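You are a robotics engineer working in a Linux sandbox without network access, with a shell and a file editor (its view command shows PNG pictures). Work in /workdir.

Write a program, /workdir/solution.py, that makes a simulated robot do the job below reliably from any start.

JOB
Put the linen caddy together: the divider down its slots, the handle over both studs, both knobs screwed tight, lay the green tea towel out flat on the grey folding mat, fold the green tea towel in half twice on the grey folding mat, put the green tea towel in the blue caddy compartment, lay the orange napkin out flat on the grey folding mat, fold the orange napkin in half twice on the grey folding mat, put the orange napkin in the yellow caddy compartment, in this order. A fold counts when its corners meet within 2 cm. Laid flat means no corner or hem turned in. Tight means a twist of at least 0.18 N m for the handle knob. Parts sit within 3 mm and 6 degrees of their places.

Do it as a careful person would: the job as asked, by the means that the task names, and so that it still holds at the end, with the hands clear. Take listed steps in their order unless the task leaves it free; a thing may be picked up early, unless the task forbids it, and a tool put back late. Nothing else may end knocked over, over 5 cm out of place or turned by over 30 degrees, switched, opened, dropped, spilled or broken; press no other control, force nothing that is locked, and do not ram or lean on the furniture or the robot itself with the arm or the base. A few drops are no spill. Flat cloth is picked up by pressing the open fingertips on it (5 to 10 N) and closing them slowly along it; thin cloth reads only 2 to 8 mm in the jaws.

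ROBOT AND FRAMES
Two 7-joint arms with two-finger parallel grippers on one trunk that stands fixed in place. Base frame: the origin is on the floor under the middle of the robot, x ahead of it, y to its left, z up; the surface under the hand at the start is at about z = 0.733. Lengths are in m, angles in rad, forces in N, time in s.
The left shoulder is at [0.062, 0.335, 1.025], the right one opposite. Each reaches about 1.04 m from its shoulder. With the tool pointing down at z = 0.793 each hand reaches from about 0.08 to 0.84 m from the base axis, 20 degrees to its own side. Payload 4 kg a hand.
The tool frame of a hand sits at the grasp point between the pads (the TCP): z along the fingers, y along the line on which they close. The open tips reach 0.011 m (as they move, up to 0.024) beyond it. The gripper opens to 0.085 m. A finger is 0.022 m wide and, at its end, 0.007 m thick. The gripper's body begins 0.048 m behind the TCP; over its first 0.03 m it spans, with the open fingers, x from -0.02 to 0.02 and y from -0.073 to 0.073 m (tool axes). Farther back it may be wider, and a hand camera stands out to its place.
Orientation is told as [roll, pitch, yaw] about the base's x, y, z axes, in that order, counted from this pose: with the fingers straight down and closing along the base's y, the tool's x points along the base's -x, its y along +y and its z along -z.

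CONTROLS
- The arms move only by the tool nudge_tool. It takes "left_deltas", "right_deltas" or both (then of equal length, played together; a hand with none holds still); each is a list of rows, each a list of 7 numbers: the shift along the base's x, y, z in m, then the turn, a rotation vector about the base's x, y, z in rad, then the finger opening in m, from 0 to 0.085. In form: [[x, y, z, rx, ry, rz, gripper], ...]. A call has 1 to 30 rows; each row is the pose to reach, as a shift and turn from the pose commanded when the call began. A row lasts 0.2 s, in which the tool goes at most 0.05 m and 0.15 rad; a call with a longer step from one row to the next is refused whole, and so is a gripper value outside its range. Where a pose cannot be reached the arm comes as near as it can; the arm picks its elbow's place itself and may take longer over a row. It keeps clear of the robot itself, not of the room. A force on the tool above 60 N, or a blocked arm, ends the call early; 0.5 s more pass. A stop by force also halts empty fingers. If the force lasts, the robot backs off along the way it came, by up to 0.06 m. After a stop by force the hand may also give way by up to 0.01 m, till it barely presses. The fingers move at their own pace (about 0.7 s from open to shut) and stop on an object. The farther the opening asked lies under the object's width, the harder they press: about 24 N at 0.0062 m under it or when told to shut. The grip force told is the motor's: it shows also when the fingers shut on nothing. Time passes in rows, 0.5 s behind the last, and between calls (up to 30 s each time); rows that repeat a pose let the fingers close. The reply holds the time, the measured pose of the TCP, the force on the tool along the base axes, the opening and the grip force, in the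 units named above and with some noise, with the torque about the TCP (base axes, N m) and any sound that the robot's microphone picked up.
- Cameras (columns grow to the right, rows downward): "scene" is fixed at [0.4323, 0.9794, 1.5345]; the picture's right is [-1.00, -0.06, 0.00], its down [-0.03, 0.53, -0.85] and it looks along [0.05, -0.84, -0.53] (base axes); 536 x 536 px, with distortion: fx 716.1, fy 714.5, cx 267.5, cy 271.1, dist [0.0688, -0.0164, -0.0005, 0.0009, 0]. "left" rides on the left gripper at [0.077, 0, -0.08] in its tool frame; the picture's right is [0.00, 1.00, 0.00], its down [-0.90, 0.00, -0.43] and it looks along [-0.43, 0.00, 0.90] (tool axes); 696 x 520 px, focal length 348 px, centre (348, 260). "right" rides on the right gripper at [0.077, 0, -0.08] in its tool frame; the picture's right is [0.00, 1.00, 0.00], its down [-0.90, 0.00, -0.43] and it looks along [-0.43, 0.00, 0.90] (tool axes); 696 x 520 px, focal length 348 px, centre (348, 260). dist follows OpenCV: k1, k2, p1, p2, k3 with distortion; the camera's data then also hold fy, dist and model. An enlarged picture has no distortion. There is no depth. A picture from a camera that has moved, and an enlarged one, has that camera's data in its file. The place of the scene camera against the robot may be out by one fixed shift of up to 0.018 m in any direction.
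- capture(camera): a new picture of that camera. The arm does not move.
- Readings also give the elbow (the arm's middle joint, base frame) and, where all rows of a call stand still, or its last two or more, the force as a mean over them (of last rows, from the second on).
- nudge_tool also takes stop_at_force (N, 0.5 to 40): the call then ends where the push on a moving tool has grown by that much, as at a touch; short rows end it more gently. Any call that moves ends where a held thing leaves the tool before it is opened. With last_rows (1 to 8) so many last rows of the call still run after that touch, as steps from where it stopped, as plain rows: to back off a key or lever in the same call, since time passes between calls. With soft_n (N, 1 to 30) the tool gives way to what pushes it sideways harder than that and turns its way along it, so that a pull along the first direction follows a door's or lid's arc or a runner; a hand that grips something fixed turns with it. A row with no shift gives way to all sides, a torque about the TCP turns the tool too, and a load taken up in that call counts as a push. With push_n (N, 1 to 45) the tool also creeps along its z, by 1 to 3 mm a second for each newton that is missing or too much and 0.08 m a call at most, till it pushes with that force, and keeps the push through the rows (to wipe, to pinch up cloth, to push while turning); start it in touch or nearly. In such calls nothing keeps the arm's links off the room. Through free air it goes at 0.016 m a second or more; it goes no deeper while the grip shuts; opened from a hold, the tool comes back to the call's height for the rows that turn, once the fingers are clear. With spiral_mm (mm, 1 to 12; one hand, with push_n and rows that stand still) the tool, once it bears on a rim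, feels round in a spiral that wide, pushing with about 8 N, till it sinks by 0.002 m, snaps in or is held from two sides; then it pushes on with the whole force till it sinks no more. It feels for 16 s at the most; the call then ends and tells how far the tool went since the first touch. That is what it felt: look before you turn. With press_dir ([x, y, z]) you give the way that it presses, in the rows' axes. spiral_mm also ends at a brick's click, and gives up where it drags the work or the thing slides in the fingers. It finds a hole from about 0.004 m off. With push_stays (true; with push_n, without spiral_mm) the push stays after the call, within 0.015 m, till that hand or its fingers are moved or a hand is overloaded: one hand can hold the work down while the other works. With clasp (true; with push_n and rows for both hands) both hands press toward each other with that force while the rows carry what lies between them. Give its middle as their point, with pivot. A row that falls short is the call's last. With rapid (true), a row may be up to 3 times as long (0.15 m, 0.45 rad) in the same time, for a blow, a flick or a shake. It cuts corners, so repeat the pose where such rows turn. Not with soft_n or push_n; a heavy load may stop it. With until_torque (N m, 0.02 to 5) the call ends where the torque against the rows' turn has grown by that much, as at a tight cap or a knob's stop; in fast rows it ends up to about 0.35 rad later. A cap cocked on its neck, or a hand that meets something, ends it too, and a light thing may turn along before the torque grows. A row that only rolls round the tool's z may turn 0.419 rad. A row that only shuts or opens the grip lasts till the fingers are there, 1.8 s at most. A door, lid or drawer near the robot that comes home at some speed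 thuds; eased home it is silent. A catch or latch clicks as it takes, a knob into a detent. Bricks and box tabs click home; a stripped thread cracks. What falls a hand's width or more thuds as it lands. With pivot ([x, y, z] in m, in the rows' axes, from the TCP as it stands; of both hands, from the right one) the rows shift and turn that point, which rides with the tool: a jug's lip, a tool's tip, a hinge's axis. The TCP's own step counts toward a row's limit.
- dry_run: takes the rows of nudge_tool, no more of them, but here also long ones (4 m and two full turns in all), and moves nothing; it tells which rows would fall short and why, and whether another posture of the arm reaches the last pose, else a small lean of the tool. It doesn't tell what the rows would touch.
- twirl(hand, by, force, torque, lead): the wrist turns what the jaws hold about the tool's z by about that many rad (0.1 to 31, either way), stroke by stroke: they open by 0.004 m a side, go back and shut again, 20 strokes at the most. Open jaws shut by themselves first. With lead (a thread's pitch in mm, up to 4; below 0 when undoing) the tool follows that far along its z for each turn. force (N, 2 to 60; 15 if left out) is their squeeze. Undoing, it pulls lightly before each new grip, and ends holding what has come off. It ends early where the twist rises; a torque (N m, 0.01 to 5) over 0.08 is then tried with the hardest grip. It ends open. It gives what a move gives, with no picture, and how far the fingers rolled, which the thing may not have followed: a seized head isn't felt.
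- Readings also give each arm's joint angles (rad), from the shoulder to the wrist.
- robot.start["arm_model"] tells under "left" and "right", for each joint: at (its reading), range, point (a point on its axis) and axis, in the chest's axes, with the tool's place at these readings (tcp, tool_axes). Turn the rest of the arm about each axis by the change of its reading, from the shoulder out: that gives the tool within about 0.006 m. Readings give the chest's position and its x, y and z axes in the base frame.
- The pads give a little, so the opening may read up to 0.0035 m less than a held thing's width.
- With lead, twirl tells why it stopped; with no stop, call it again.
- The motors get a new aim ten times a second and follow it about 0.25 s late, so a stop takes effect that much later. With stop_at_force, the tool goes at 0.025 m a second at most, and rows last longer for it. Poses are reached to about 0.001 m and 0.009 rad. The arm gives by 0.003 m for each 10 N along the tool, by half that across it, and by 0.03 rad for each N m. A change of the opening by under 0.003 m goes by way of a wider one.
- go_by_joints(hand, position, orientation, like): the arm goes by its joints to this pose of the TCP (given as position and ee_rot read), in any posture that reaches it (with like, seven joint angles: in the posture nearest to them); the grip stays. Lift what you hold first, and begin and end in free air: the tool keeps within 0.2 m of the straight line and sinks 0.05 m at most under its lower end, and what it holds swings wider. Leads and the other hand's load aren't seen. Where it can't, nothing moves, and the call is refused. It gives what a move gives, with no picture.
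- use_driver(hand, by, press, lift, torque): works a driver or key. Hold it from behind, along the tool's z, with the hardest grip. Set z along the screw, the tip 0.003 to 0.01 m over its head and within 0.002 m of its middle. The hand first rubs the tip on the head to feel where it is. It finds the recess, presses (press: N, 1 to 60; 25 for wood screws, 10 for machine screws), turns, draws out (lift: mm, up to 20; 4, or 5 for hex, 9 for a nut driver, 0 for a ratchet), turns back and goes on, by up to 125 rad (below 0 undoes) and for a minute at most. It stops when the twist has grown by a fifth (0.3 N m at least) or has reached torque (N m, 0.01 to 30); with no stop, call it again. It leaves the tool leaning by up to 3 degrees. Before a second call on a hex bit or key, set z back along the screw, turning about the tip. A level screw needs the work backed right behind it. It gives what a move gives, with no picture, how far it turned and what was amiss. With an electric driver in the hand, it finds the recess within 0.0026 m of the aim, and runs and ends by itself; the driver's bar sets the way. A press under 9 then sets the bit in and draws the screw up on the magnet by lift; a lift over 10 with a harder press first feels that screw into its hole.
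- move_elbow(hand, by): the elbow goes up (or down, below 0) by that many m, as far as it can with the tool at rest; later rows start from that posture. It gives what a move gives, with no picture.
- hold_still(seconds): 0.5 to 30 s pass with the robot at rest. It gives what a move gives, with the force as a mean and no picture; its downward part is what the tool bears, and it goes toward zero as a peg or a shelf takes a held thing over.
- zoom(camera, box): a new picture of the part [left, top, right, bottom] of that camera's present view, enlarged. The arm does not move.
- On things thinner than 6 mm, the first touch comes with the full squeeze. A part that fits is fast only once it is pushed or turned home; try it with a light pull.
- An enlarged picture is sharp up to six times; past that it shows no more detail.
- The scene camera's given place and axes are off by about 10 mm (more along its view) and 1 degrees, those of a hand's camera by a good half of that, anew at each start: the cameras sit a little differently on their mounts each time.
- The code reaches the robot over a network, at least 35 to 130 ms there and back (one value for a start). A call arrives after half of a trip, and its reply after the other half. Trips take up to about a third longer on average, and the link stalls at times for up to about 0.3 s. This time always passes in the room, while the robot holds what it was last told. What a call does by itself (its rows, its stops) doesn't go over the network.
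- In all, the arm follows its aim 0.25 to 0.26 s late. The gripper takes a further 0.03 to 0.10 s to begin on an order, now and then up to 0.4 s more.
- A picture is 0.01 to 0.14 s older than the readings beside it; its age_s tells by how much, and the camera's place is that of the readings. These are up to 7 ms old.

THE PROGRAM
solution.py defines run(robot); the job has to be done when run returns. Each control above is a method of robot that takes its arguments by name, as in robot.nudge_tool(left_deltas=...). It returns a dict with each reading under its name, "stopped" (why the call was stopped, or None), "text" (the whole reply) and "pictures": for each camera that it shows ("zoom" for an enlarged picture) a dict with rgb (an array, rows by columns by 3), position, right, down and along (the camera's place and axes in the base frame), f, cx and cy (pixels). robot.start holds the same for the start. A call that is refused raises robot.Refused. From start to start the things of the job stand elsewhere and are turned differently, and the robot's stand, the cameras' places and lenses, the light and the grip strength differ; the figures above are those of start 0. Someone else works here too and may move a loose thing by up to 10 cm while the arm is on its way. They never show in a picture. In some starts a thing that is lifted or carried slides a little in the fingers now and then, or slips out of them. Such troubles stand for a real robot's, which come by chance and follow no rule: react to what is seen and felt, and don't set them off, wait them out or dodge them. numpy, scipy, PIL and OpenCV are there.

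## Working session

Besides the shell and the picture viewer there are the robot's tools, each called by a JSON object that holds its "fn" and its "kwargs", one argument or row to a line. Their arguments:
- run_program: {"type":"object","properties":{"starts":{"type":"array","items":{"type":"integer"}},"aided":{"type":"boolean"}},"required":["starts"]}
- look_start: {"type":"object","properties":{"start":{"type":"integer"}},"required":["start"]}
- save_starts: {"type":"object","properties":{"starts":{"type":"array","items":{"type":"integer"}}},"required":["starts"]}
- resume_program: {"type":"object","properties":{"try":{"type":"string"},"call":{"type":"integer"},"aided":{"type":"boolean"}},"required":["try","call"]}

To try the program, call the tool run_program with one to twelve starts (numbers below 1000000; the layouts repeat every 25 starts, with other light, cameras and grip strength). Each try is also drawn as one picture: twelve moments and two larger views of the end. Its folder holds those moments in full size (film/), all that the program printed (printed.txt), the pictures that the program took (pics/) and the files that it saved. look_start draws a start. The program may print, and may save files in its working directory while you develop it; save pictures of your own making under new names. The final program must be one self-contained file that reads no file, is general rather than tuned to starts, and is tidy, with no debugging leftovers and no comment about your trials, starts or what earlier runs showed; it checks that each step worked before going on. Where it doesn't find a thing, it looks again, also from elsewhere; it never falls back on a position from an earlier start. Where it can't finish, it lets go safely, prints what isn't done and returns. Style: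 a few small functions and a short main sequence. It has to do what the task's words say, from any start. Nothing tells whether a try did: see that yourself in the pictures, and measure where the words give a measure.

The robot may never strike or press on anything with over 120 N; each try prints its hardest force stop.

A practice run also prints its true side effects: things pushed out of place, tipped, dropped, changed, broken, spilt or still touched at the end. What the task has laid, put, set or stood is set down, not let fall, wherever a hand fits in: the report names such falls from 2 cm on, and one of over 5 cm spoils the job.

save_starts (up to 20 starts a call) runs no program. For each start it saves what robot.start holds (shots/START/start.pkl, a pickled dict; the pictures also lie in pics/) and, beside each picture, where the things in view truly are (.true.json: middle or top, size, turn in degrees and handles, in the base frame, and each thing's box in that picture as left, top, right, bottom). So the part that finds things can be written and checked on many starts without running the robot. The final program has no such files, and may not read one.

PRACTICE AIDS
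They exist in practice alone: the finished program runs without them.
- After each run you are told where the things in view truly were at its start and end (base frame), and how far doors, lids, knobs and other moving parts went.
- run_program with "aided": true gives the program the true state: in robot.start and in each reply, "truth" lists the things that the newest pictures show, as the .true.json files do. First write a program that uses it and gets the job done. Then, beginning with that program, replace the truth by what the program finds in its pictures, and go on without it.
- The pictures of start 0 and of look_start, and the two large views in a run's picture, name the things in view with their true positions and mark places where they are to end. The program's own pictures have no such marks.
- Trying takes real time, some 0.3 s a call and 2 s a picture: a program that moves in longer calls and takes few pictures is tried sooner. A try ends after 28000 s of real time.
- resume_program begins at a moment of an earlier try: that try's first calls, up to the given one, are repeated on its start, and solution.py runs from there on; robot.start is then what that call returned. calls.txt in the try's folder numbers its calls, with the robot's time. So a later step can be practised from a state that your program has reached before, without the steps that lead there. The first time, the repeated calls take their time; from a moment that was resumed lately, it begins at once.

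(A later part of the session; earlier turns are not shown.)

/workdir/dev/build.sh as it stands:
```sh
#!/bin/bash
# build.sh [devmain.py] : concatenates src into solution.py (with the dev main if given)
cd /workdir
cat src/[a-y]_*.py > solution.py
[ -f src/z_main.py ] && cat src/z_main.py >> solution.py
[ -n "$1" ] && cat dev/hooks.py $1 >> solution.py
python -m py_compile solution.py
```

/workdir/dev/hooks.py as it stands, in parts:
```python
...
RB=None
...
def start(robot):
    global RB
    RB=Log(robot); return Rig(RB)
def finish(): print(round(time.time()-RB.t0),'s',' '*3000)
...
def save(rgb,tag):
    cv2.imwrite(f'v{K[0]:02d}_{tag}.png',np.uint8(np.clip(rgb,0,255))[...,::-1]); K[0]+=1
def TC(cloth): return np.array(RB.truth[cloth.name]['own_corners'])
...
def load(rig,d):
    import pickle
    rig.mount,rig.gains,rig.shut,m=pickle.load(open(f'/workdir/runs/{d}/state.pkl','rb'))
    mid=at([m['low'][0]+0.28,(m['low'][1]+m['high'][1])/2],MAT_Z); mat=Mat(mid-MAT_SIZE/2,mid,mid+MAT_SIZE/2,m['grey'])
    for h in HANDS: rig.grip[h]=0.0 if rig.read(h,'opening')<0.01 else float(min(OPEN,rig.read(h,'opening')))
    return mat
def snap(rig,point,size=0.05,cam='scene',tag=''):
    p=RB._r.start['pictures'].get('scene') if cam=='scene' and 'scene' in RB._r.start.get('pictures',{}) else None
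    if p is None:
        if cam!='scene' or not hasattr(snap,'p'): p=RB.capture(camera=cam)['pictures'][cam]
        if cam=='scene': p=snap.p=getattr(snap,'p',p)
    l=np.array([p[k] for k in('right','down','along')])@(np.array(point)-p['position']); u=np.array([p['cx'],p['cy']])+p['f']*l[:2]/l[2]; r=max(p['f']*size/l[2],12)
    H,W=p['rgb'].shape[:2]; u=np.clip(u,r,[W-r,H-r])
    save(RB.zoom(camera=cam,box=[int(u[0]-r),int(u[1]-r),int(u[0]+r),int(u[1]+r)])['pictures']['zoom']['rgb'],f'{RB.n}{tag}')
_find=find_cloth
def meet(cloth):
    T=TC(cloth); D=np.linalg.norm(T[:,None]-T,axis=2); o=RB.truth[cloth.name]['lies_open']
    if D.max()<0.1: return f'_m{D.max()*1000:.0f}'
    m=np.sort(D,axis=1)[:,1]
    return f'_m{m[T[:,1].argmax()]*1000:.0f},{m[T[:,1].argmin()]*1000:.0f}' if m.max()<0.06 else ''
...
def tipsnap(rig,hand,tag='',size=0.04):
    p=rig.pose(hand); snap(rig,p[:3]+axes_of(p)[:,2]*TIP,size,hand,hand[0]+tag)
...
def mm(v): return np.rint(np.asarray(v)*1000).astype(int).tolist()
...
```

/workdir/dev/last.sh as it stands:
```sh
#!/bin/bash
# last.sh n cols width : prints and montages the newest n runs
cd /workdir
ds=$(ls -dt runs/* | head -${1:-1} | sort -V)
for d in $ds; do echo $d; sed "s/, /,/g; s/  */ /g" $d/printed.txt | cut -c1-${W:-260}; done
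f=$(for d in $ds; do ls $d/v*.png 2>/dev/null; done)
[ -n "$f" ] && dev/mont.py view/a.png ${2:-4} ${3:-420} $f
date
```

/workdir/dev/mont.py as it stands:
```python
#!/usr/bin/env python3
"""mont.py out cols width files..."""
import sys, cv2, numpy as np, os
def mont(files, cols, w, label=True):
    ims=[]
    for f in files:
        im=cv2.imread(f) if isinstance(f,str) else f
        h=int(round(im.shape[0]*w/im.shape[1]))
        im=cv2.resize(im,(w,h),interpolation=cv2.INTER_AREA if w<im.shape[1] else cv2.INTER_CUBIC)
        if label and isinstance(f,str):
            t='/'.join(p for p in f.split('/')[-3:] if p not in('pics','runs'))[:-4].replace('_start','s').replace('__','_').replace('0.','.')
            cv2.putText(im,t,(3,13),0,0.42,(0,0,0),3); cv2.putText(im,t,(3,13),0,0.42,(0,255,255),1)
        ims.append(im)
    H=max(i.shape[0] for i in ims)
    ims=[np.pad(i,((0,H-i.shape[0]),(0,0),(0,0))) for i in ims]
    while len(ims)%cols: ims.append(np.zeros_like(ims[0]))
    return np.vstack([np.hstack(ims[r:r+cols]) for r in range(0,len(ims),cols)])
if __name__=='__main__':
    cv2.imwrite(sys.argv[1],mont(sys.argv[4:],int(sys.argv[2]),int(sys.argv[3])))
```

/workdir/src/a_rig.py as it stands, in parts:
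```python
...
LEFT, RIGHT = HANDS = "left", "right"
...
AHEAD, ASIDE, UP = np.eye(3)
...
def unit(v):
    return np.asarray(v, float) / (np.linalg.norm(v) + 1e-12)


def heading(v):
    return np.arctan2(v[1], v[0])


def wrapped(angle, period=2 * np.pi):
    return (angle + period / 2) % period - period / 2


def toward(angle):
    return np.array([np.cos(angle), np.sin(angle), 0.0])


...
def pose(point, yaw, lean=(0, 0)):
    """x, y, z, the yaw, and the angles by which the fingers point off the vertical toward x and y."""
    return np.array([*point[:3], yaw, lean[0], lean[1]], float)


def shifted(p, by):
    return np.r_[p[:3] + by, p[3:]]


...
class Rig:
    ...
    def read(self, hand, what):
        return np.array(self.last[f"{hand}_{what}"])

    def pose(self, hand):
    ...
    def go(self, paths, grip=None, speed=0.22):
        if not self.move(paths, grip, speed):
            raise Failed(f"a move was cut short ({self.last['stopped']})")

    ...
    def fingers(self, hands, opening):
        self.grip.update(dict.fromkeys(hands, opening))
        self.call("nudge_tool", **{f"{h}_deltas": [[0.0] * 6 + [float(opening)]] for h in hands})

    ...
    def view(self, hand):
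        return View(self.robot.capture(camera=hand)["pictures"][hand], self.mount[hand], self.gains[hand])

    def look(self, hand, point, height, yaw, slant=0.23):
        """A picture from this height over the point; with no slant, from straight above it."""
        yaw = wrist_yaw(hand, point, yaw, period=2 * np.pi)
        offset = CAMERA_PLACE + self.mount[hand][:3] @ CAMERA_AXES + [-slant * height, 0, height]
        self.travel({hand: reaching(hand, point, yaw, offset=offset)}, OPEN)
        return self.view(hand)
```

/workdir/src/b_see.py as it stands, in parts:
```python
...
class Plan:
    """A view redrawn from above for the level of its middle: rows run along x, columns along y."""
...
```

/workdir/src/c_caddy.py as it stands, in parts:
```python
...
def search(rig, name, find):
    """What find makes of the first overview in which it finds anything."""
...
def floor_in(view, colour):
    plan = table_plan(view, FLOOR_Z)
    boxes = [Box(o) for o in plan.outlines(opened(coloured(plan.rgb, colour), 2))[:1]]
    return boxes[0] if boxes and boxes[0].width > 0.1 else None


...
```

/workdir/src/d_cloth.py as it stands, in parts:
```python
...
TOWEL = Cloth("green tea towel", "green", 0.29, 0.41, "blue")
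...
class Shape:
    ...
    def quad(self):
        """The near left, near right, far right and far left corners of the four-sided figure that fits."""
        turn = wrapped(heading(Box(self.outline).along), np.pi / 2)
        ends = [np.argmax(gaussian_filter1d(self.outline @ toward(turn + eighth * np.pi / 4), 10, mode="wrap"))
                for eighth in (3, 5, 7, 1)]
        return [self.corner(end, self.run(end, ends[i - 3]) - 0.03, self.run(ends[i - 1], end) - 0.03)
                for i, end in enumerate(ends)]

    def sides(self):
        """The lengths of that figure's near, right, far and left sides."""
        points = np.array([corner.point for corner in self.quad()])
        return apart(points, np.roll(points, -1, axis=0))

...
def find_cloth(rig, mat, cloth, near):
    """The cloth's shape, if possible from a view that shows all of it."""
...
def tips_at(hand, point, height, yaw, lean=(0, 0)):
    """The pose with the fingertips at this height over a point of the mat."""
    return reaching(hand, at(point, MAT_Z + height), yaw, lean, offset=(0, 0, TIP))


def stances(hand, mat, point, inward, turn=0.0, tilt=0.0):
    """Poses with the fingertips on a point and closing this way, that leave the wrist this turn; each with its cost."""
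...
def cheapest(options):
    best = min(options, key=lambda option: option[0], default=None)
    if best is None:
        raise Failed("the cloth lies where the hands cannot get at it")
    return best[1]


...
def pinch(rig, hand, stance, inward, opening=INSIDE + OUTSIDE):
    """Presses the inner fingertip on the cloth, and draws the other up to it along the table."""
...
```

View /workdir/view/a.png

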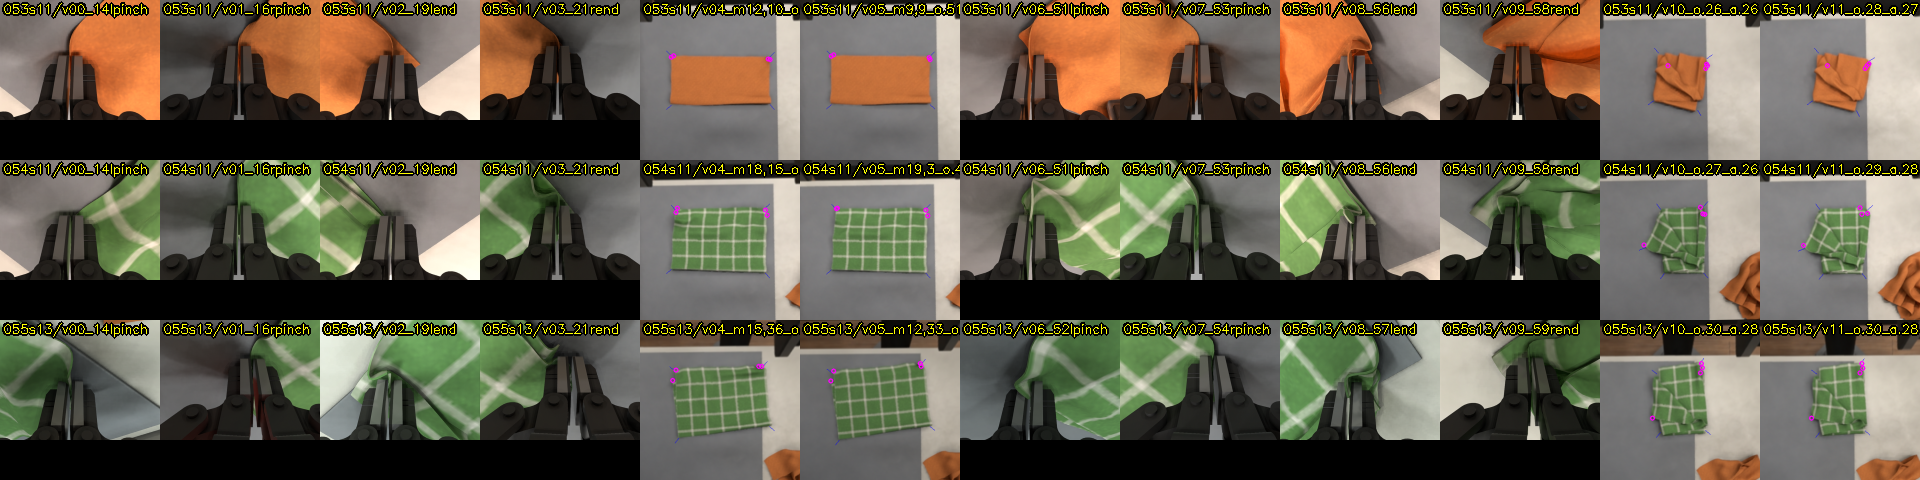

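```bash
cd /workdir
python - <<'EOF'
s=open('src/d_cloth.py').read()
s=s.replace(" + np.cross(UP, inward) * np.clip(lean, -0.1, 0.1) * 0.08)",")")
open('src/d_cloth.py','w').write(s)
EOF
tail -2 runs/048_start11/calls.txt | cut -c1-150
cat > dev/m_s.py <<'EOF'
def run(robot):
    rig=start(robot)
    try:
        mat=load(rig,'042_start11'); cloth=TOWEL; rig.view(RIGHT)
        shape=find_cloth(rig,mat,cloth,np.array(RB.truth[cloth.name]['centre']))
        rel=lambda: mm(TC(cloth)-TC(cloth)[3])[:3]
        floor = search(rig, f"{cloth.floor} compartment", lambda view: floor_in(view, cloth.floor))
        near_l, near_r, far_r, far_l = shape.quad(); print(rel())
        inward = np.cross(UP,unit(far_r.point - near_r.point))
        begin = (near_r.point + far_r.point) / 2 + inward * 0.035
        stance = cheapest((cost + abs(p[3] - np.pi), p) for cost, p in stances(RIGHT, mat, begin, inward, 0, 0.08))
        pinch(rig, RIGHT, stance, inward, 0.05); print(rel()); tipsnap(rig,RIGHT,size=0.08)
        end = floor.middle + [0.01 * np.sign(floor.middle[0] - mat.middle[0]), -0.075, 0]
        for back, up in ((0.24,0.06),(0.2, 0.08), (0.12, 0.07), (0.05, 0.045), (0, 0.016)):
            rig.go({RIGHT: tips_at(RIGHT, end + ASIDE * back, up, np.pi)}, speed=0.1); snap(rig,rig.pose(RIGHT)[:3]+[0,0.05,-0.04],0.16); print(rel())
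        rig.fingers([RIGHT], 0.03)
        rig.go({RIGHT: shifted(rig.pose(RIGHT), 0.1 * UP)})
        v=rig.look(RIGHT,floor.middle,0.35,np.pi/2,0.2); save(Plan(v,floor.middle,0.17).rgb,meet(cloth)); print('IN',meet(cloth),RB.truth[cloth.name]['top_z'],rel())
    except Exception: traceback.print_exc(file=sys.stdout,limit=-1)
    finish()
EOF
dev/build.sh dev/m_s.py
```

```text
276 569.1 s nudge_tool
277 569.2 s capture
```

{"fn": "resume_program", "kwargs": {
  "try": "048_start11",
  "call": 277,
  "aided": true
}}

```text
start 11: the program ran to its end; ended at 605 s after 28 calls; force stops 0; side effects: none; picture: runs/056_start11/film.png
truly, at the start (base frame, m): caddy divider middle [0.327, -0.205, 0.761], turned 87.0 degrees; caddy handle middle [0.584, -0.222, 0.741], turned 6.0 degrees; handle knob middle [0.362, -0.456, 0.744], turned 138.0 degrees; handle knob middle [0.505, -0.376, 0.744], turned 36.0 degrees; green tea towel middle [0.294, 0.027, 0.747], its own corners [[0.287, 0.116, 0.731], [0.251, 0.057, 0.733], [0.389, -0.057, 0.734], [0.313, 0.005, 0.781]], 26% lying open; grey folding mat top [0.5, -0.285, 0.733], turned -90.0 degrees; blue caddy compartment top [0.378, -0.645, 0.736], turned -90.0 degrees; orange napkin middle [0.58, 0.085, 0.746], its own corners [[0.623, 0.095, 0.732], [0.668, 0.046, 0.734], [0.582, -0.029, 0.731], [0.518, 0.2, 0.732]], 31% lying open; yellow caddy compartment top [0.621, -0.645, 0.736], turned -90.0 degrees; linen caddy middle [0.49, -0.645, 0.805], turned -90.0 degrees; fountain tower middle [0.44, 0.278, 0.797], turned -90.0 degrees; fountain auger middle [0.535, 0.297, 0.819], turned -90.0 degrees; small tier middle [0.325, 0.293, 0.743], turned -90.0 degrees
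truly, at the end (base frame, m): caddy divider middle [0.51, -0.647, 0.764], turned 90.0 degrees; caddy handle middle [0.51, -0.646, 0.858], turned 90.0 degrees; handle knob middle [0.51, -0.763, 0.883], turned 138.0 degrees; green tea towel middle [0.364, -0.675, 0.741], its own corners [[0.265, -0.6, 0.739], [0.269, -0.604, 0.754], [0.262, -0.634, 0.743], [0.282, -0.583, 0.738]], 27% lying open; grey folding mat top [0.5, -0.285, 0.733], turned -90.0 degrees; blue caddy compartment top [0.378, -0.646, 0.736], turned -90.0 degrees; orange napkin middle [0.58, 0.084, 0.745], its own corners [[0.625, 0.094, 0.731], [0.668, 0.046, 0.732], [0.583, -0.028, 0.731], [0.517, 0.2, 0.732]], 31% lying open; yellow caddy compartment top [0.621, -0.645, 0.736], turned -90.0 degrees; linen caddy middle [0.49, -0.646, 0.805], turned -90.0 degrees; fountain base middle [0.44, 0.533, 0.772], turned -90.0 degrees; fountain tower middle [0.44, 0.278, 0.797], turned -90.0 degrees; fountain crown middle [0.3, 0.398, 0.742], turned -90.0 degrees; tier spacer middle [0.29, 0.492, 0.738], turned -90.0 degrees; medium tier middle [0.425, 0.383, 0.743], turned -90.0 degrees; fountain auger middle [0.535, 0.297, 0.819], turned -90.0 degrees; tier spacer middle [0.29, 0.572, 0.738], turned -90.0 degrees
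```

```bash
cd /workdir && W=600 dev/last.sh 1 4 400
```

```text
runs/056_start11
|0@3 o26_m30 [[-20,-10,-1],[-16,-8,12],[-6,-28,9]]
r5.1 [[-18,-13,-1],[-15,-10,12],[-8,-32,9]]
[[-18,-12,0],[-14,-10,13],[-13,-38,9]]
[[-18,-12,-1],[-14,-11,14],[-14,-38,7]]
[[-14,-14,9],[-12,-8,18],[-16,-35,49]]
[[-16,-17,0],[-12,-21,15],[-19,-51,8]]
[[-16,-18,0],[-13,-22,15],[-19,-52,6]]
IN _m55 0.763 [[-17,-17,1],[-13,-21,16],[-20,-51,5]]
52 s 
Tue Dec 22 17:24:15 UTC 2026
```

View /workdir/view/a.png

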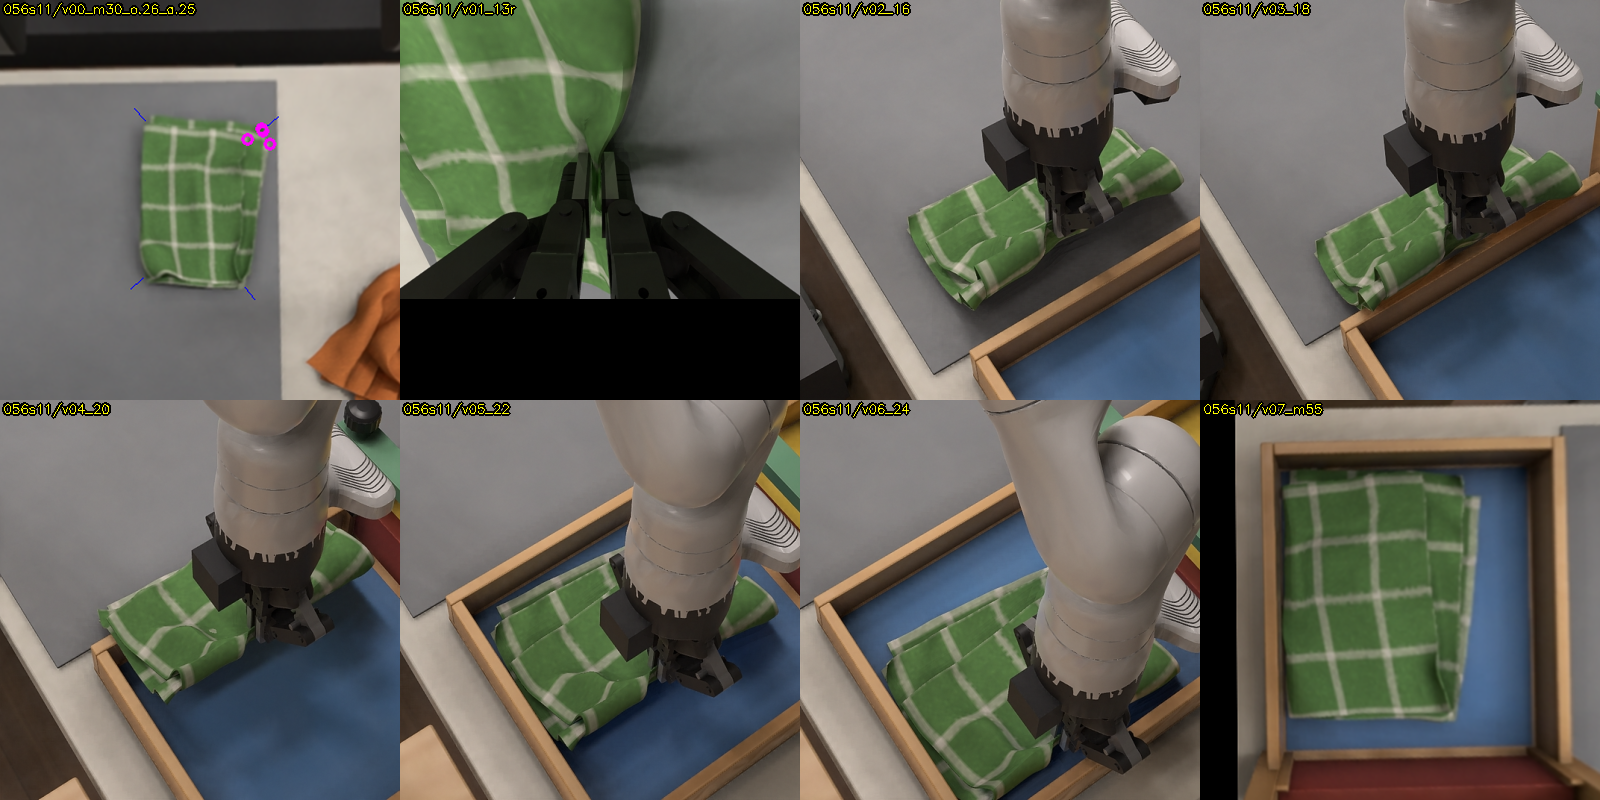

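```bash
cd /workdir && cat > dev/m_s.py <<'EOF'
def run(robot):
    rig=start(robot)
    try:
        mat=load(rig,SRC); cloth=CL; rig.view(RIGHT)
        shape=_find(rig,mat,cloth,np.array(RB.truth[cloth.name]['centre'])); o=np.argsort(TC(cloth)[:,2])
        rel=lambda: mm(TC(cloth)[o[1:]]-TC(cloth)[o[0]])
        floor = search(rig, f"{cloth.floor} compartment", lambda view: floor_in(view, cloth.floor))
        q = [c.point for c in shape.quad()]; print(EDGE,FR,rel(),meet(cloth)); a,b=q[EDGE],q[EDGE-3]; drop=shape.sides()[[EDGE-1,EDGE-3]].mean()
        inward = np.cross(UP,unit(b-a))
        begin = a+(b-a)*FR + inward * DEEP
        stance = cheapest((cost + 0.1*abs(p[3] - YAW), p) for cost, p in stances(RIGHT, mat, begin, inward, 0, TL))
        pinch(rig, RIGHT, stance, inward, DEEP+0.012); print(rel()); tipsnap(rig,RIGHT,size=0.08)
        turn=-wrapped(heading(inward),np.pi/2); back=toward(heading(inward)+turn); yaw=stance[3]+turn; free=drop-DEEP
        end = floor.middle - back*(drop/2-DEEP+0.008) + (b-a)*(FR-0.5)
        rig.go({RIGHT:[tips_at(RIGHT,begin+inward*free*0.7,free,stance[3]),tips_at(RIGHT,begin+inward*free*0.7,free+0.08,yaw)]},speed=0.1); print(meet(cloth),end=' '); snap(rig,rig.pose(RIGHT)[:3]+[0,0,-0.1],0.16)
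        rig.go({RIGHT:[tips_at(RIGHT,end+back*(free-0.07)+ASIDE*0.2,free+0.08,yaw),tips_at(RIGHT,end+back*(free-0.07),free+0.08,yaw),tips_at(RIGHT,end+back*free,free+0.025,yaw)]},speed=0.12); print(meet(cloth),end=' ')
        rig.go({RIGHT:[tips_at(RIGHT,end+back*r,u,yaw) for r,u in((free-0.02,free),(free-0.06,free-0.025),(0.03,0.055),(0,0.018))]},speed=0.08); print(rel()); snap(rig,floor.middle,0.16)
        rig.fingers([RIGHT], 0.03)
        rig.go({RIGHT: shifted(rig.pose(RIGHT), 0.1 * UP)})
        v=rig.look(RIGHT,floor.middle,0.35,np.pi/2,0.2); save(Plan(v,floor.middle,0.17).rgb,meet(cloth)); print('IN',meet(cloth),RB.truth[cloth.name]['top_z'],rel())
    except Exception: traceback.print_exc(file=sys.stdout,limit=-1)
    finish()
EOF
(echo "SRC,CL,EDGE,FR,DEEP,TL,YAW='042_start11',TOWEL,1,0.45,0.035,0.08,6.0"; cat dev/m_s.py) > dev/m_r.py; dev/build.sh dev/m_r.py
```

```text
(no output)
```

{"fn": "resume_program", "kwargs": {
  "try": "048_start11",
  "call": 277,
  "aided": true
}}

```text
start 11: the program ran to its end; ended at 616 s after 24 calls; force stops 0; side effects: none; picture: runs/057_start11/film.png
truly, at the start (base frame, m): caddy divider middle [0.327, -0.205, 0.761], turned 87.0 degrees; caddy handle middle [0.584, -0.222, 0.741], turned 6.0 degrees; handle knob middle [0.362, -0.456, 0.744], turned 138.0 degrees; handle knob middle [0.505, -0.376, 0.744], turned 36.0 degrees; green tea towel middle [0.294, 0.027, 0.747], its own corners [[0.287, 0.116, 0.731], [0.251, 0.057, 0.733], [0.389, -0.057, 0.734], [0.313, 0.005, 0.781]], 26% lying open; grey folding mat top [0.5, -0.285, 0.733], turned -90.0 degrees; blue caddy compartment top [0.378, -0.645, 0.736], turned -90.0 degrees; orange napkin middle [0.58, 0.085, 0.746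], its own corners [[0.623, 0.095, 0.732], [0.668, 0.046, 0.734], [0.582, -0.029, 0.731], [0.518, 0.2, 0.732]], 31% lying open; yellow caddy compartment top [0.621, -0.645, 0.736], turned -90.0 degrees; linen caddy middle [0.49, -0.645, 0.805], turned -90.0 degrees; fountain tower middle [0.44, 0.278, 0.797], turned -90.0 degrees; fountain auger middle [0.535, 0.297, 0.819], turned -90.0 degrees; small tier middle [0.325, 0.293, 0.743], turned -90.0 degrees
truly, at the end (base frame, m): caddy divider middle [0.51, -0.646, 0.764], turned 90.0 degrees; caddy handle middle [0.51, -0.645, 0.858], turned 90.0 degrees; handle knob middle [0.51, -0.762, 0.883], turned 138.0 degrees; green tea towel middle [0.366, -0.655, 0.751], its own corners [[0.303, -0.64, 0.737], [0.306, -0.621, 0.737], [0.278, -0.607, 0.738], [0.319, -0.649, 0.737]], 20% lying open; grey folding mat top [0.5, -0.285, 0.733], turned -90.0 degrees; blue caddy compartment top [0.378, -0.644, 0.736], turned -90.0 degrees; orange napkin middle [0.58, 0.084, 0.745], its own corners [[0.625, 0.094, 0.731], [0.668, 0.046, 0.732], [0.583, -0.028, 0.731], [0.517, 0.2, 0.732]], 31% lying open; yellow caddy compartment top [0.621, -0.645, 0.736], turned -90.0 degrees; linen caddy middle [0.49, -0.644, 0.805], turned -90.0 degrees; fountain base middle [0.44, 0.533, 0.772], turned -90.0 degrees; fountain tower middle [0.44, 0.278, 0.797], turned -90.0 degrees; fountain crown middle [0.3, 0.398, 0.742], turned -90.0 degrees; tier spacer middle [0.29, 0.492, 0.738], turned -90.0 degrees; medium tier middle [0.425, 0.383, 0.743], turned -90.0 degrees; fountain auger middle [0.535, 0.297, 0.819], turned -90.0 degrees; tier spacer middle [0.29, 0.572, 0.738], turned -90.0 degrees
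```

```bash
cd /workdir && (echo "SRC,CL,EDGE,FR,DEEP,TL,YAW='042_start11',TOWEL,0,0.45,0.04,0.08,1.6"; cat dev/m_s.py) > dev/m_r.py; dev/build.sh dev/m_r.py
```

```text
(no output)
```

{"fn": "resume_program", "kwargs": {
  "try": "048_start11",
  "call": 277,
  "aided": true
}}

```text
start 11: the program ran to its end; ended at 607 s after 23 calls; force stops 0; side effects: none; picture: runs/058_start11/film.png
truly, at the start (base frame, m): caddy divider middle [0.327, -0.205, 0.761], turned 87.0 degrees; caddy handle middle [0.584, -0.222, 0.741], turned 6.0 degrees; handle knob middle [0.362, -0.456, 0.744], turned 138.0 degrees; handle knob middle [0.505, -0.376, 0.744], turned 36.0 degrees; green tea towel middle [0.294, 0.027, 0.747], its own corners [[0.287, 0.116, 0.731], [0.251, 0.057, 0.733], [0.389, -0.057, 0.734], [0.313, 0.005, 0.781]], 26% lying open; grey folding mat top [0.5, -0.285, 0.733], turned -90.0 degrees; blue caddy compartment top [0.378, -0.645, 0.736], turned -90.0 degrees; orange napkin middle [0.58, 0.085, 0.746], its own corners [[0.623, 0.095, 0.732], [0.668, 0.046, 0.734], [0.582, -0.029, 0.731], [0.518, 0.2, 0.732]], 31% lying open; yellow caddy compartment top [0.621, -0.645, 0.736], turned -90.0 degrees; linen caddy middle [0.49, -0.645, 0.805], turned -90.0 degrees; fountain tower middle [0.44, 0.278, 0.797], turned -90.0 degrees; fountain auger middle [0.535, 0.297, 0.819], turned -90.0 degrees; small tier middle [0.325, 0.293, 0.743], turned -90.0 degrees
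truly, at the end (base frame, m): caddy divider middle [0.51, -0.646, 0.764], turned 90.0 degrees; caddy handle middle [0.51, -0.645, 0.858], turned 90.0 degrees; handle knob middle [0.51, -0.762, 0.883], turned 138.0 degrees; green tea towel middle [0.37, -0.656, 0.748], its own corners [[0.256, -0.598, 0.737], [0.263, -0.588, 0.759], [0.271, -0.604, 0.757], [0.389, -0.65, 0.739]], 26% lying open; grey folding mat top [0.5, -0.285, 0.733], turned -90.0 degrees; blue caddy compartment top [0.378, -0.644, 0.736], turned -90.0 degrees; orange napkin middle [0.58, 0.084, 0.745], its own corners [[0.625, 0.094, 0.731], [0.668, 0.046, 0.732], [0.583, -0.028, 0.731], [0.517, 0.2, 0.732]], 31% lying open; yellow caddy compartment top [0.621, -0.645, 0.736], turned -90.0 degrees; linen caddy middle [0.49, -0.644, 0.805], turned -90.0 degrees; fountain base middle [0.44, 0.533, 0.772], turned -90.0 degrees; fountain tower middle [0.44, 0.278, 0.797], turned -90.0 degrees; fountain crown middle [0.3, 0.398, 0.742], turned -90.0 degrees; tier spacer middle [0.29, 0.492, 0.738], turned -90.0 degrees; medium tier middle [0.425, 0.383, 0.743], turned -90.0 degrees; fountain auger middle [0.535, 0.297, 0.819], turned -90.0 degrees; tier spacer middle [0.29, 0.572, 0.738], turned -90.0 degrees
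```

```bash
cd /workdir && W=600 dev/last.sh 2 4 400
```

```text
runs/057_start11
1 0.45 [[20,10,1],[14,-18,10],[4,2,13]] _m30
r4.1 [[19,12,1],[11,-19,10],[4,3,13]]
_m96 _m88 [[16,-9,0],[-25,29,6],[3,19,0]]
IN _m59 0.778 [[16,-9,0],[-25,33,1],[3,19,0]]
55 s 
runs/058_start11
0 0.45 [[20,10,1],[14,-18,10],[4,2,13]] _m30
r5.3 [[1,36,-14],[38,-6,16],[13,-1,23]]
 [[121,-52,-22],[39,-15,16],[6,-2,18]]
IN 0.787 [[133,-52,2],[15,-6,20],[7,10,22]]
51 s 
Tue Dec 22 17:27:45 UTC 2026
```

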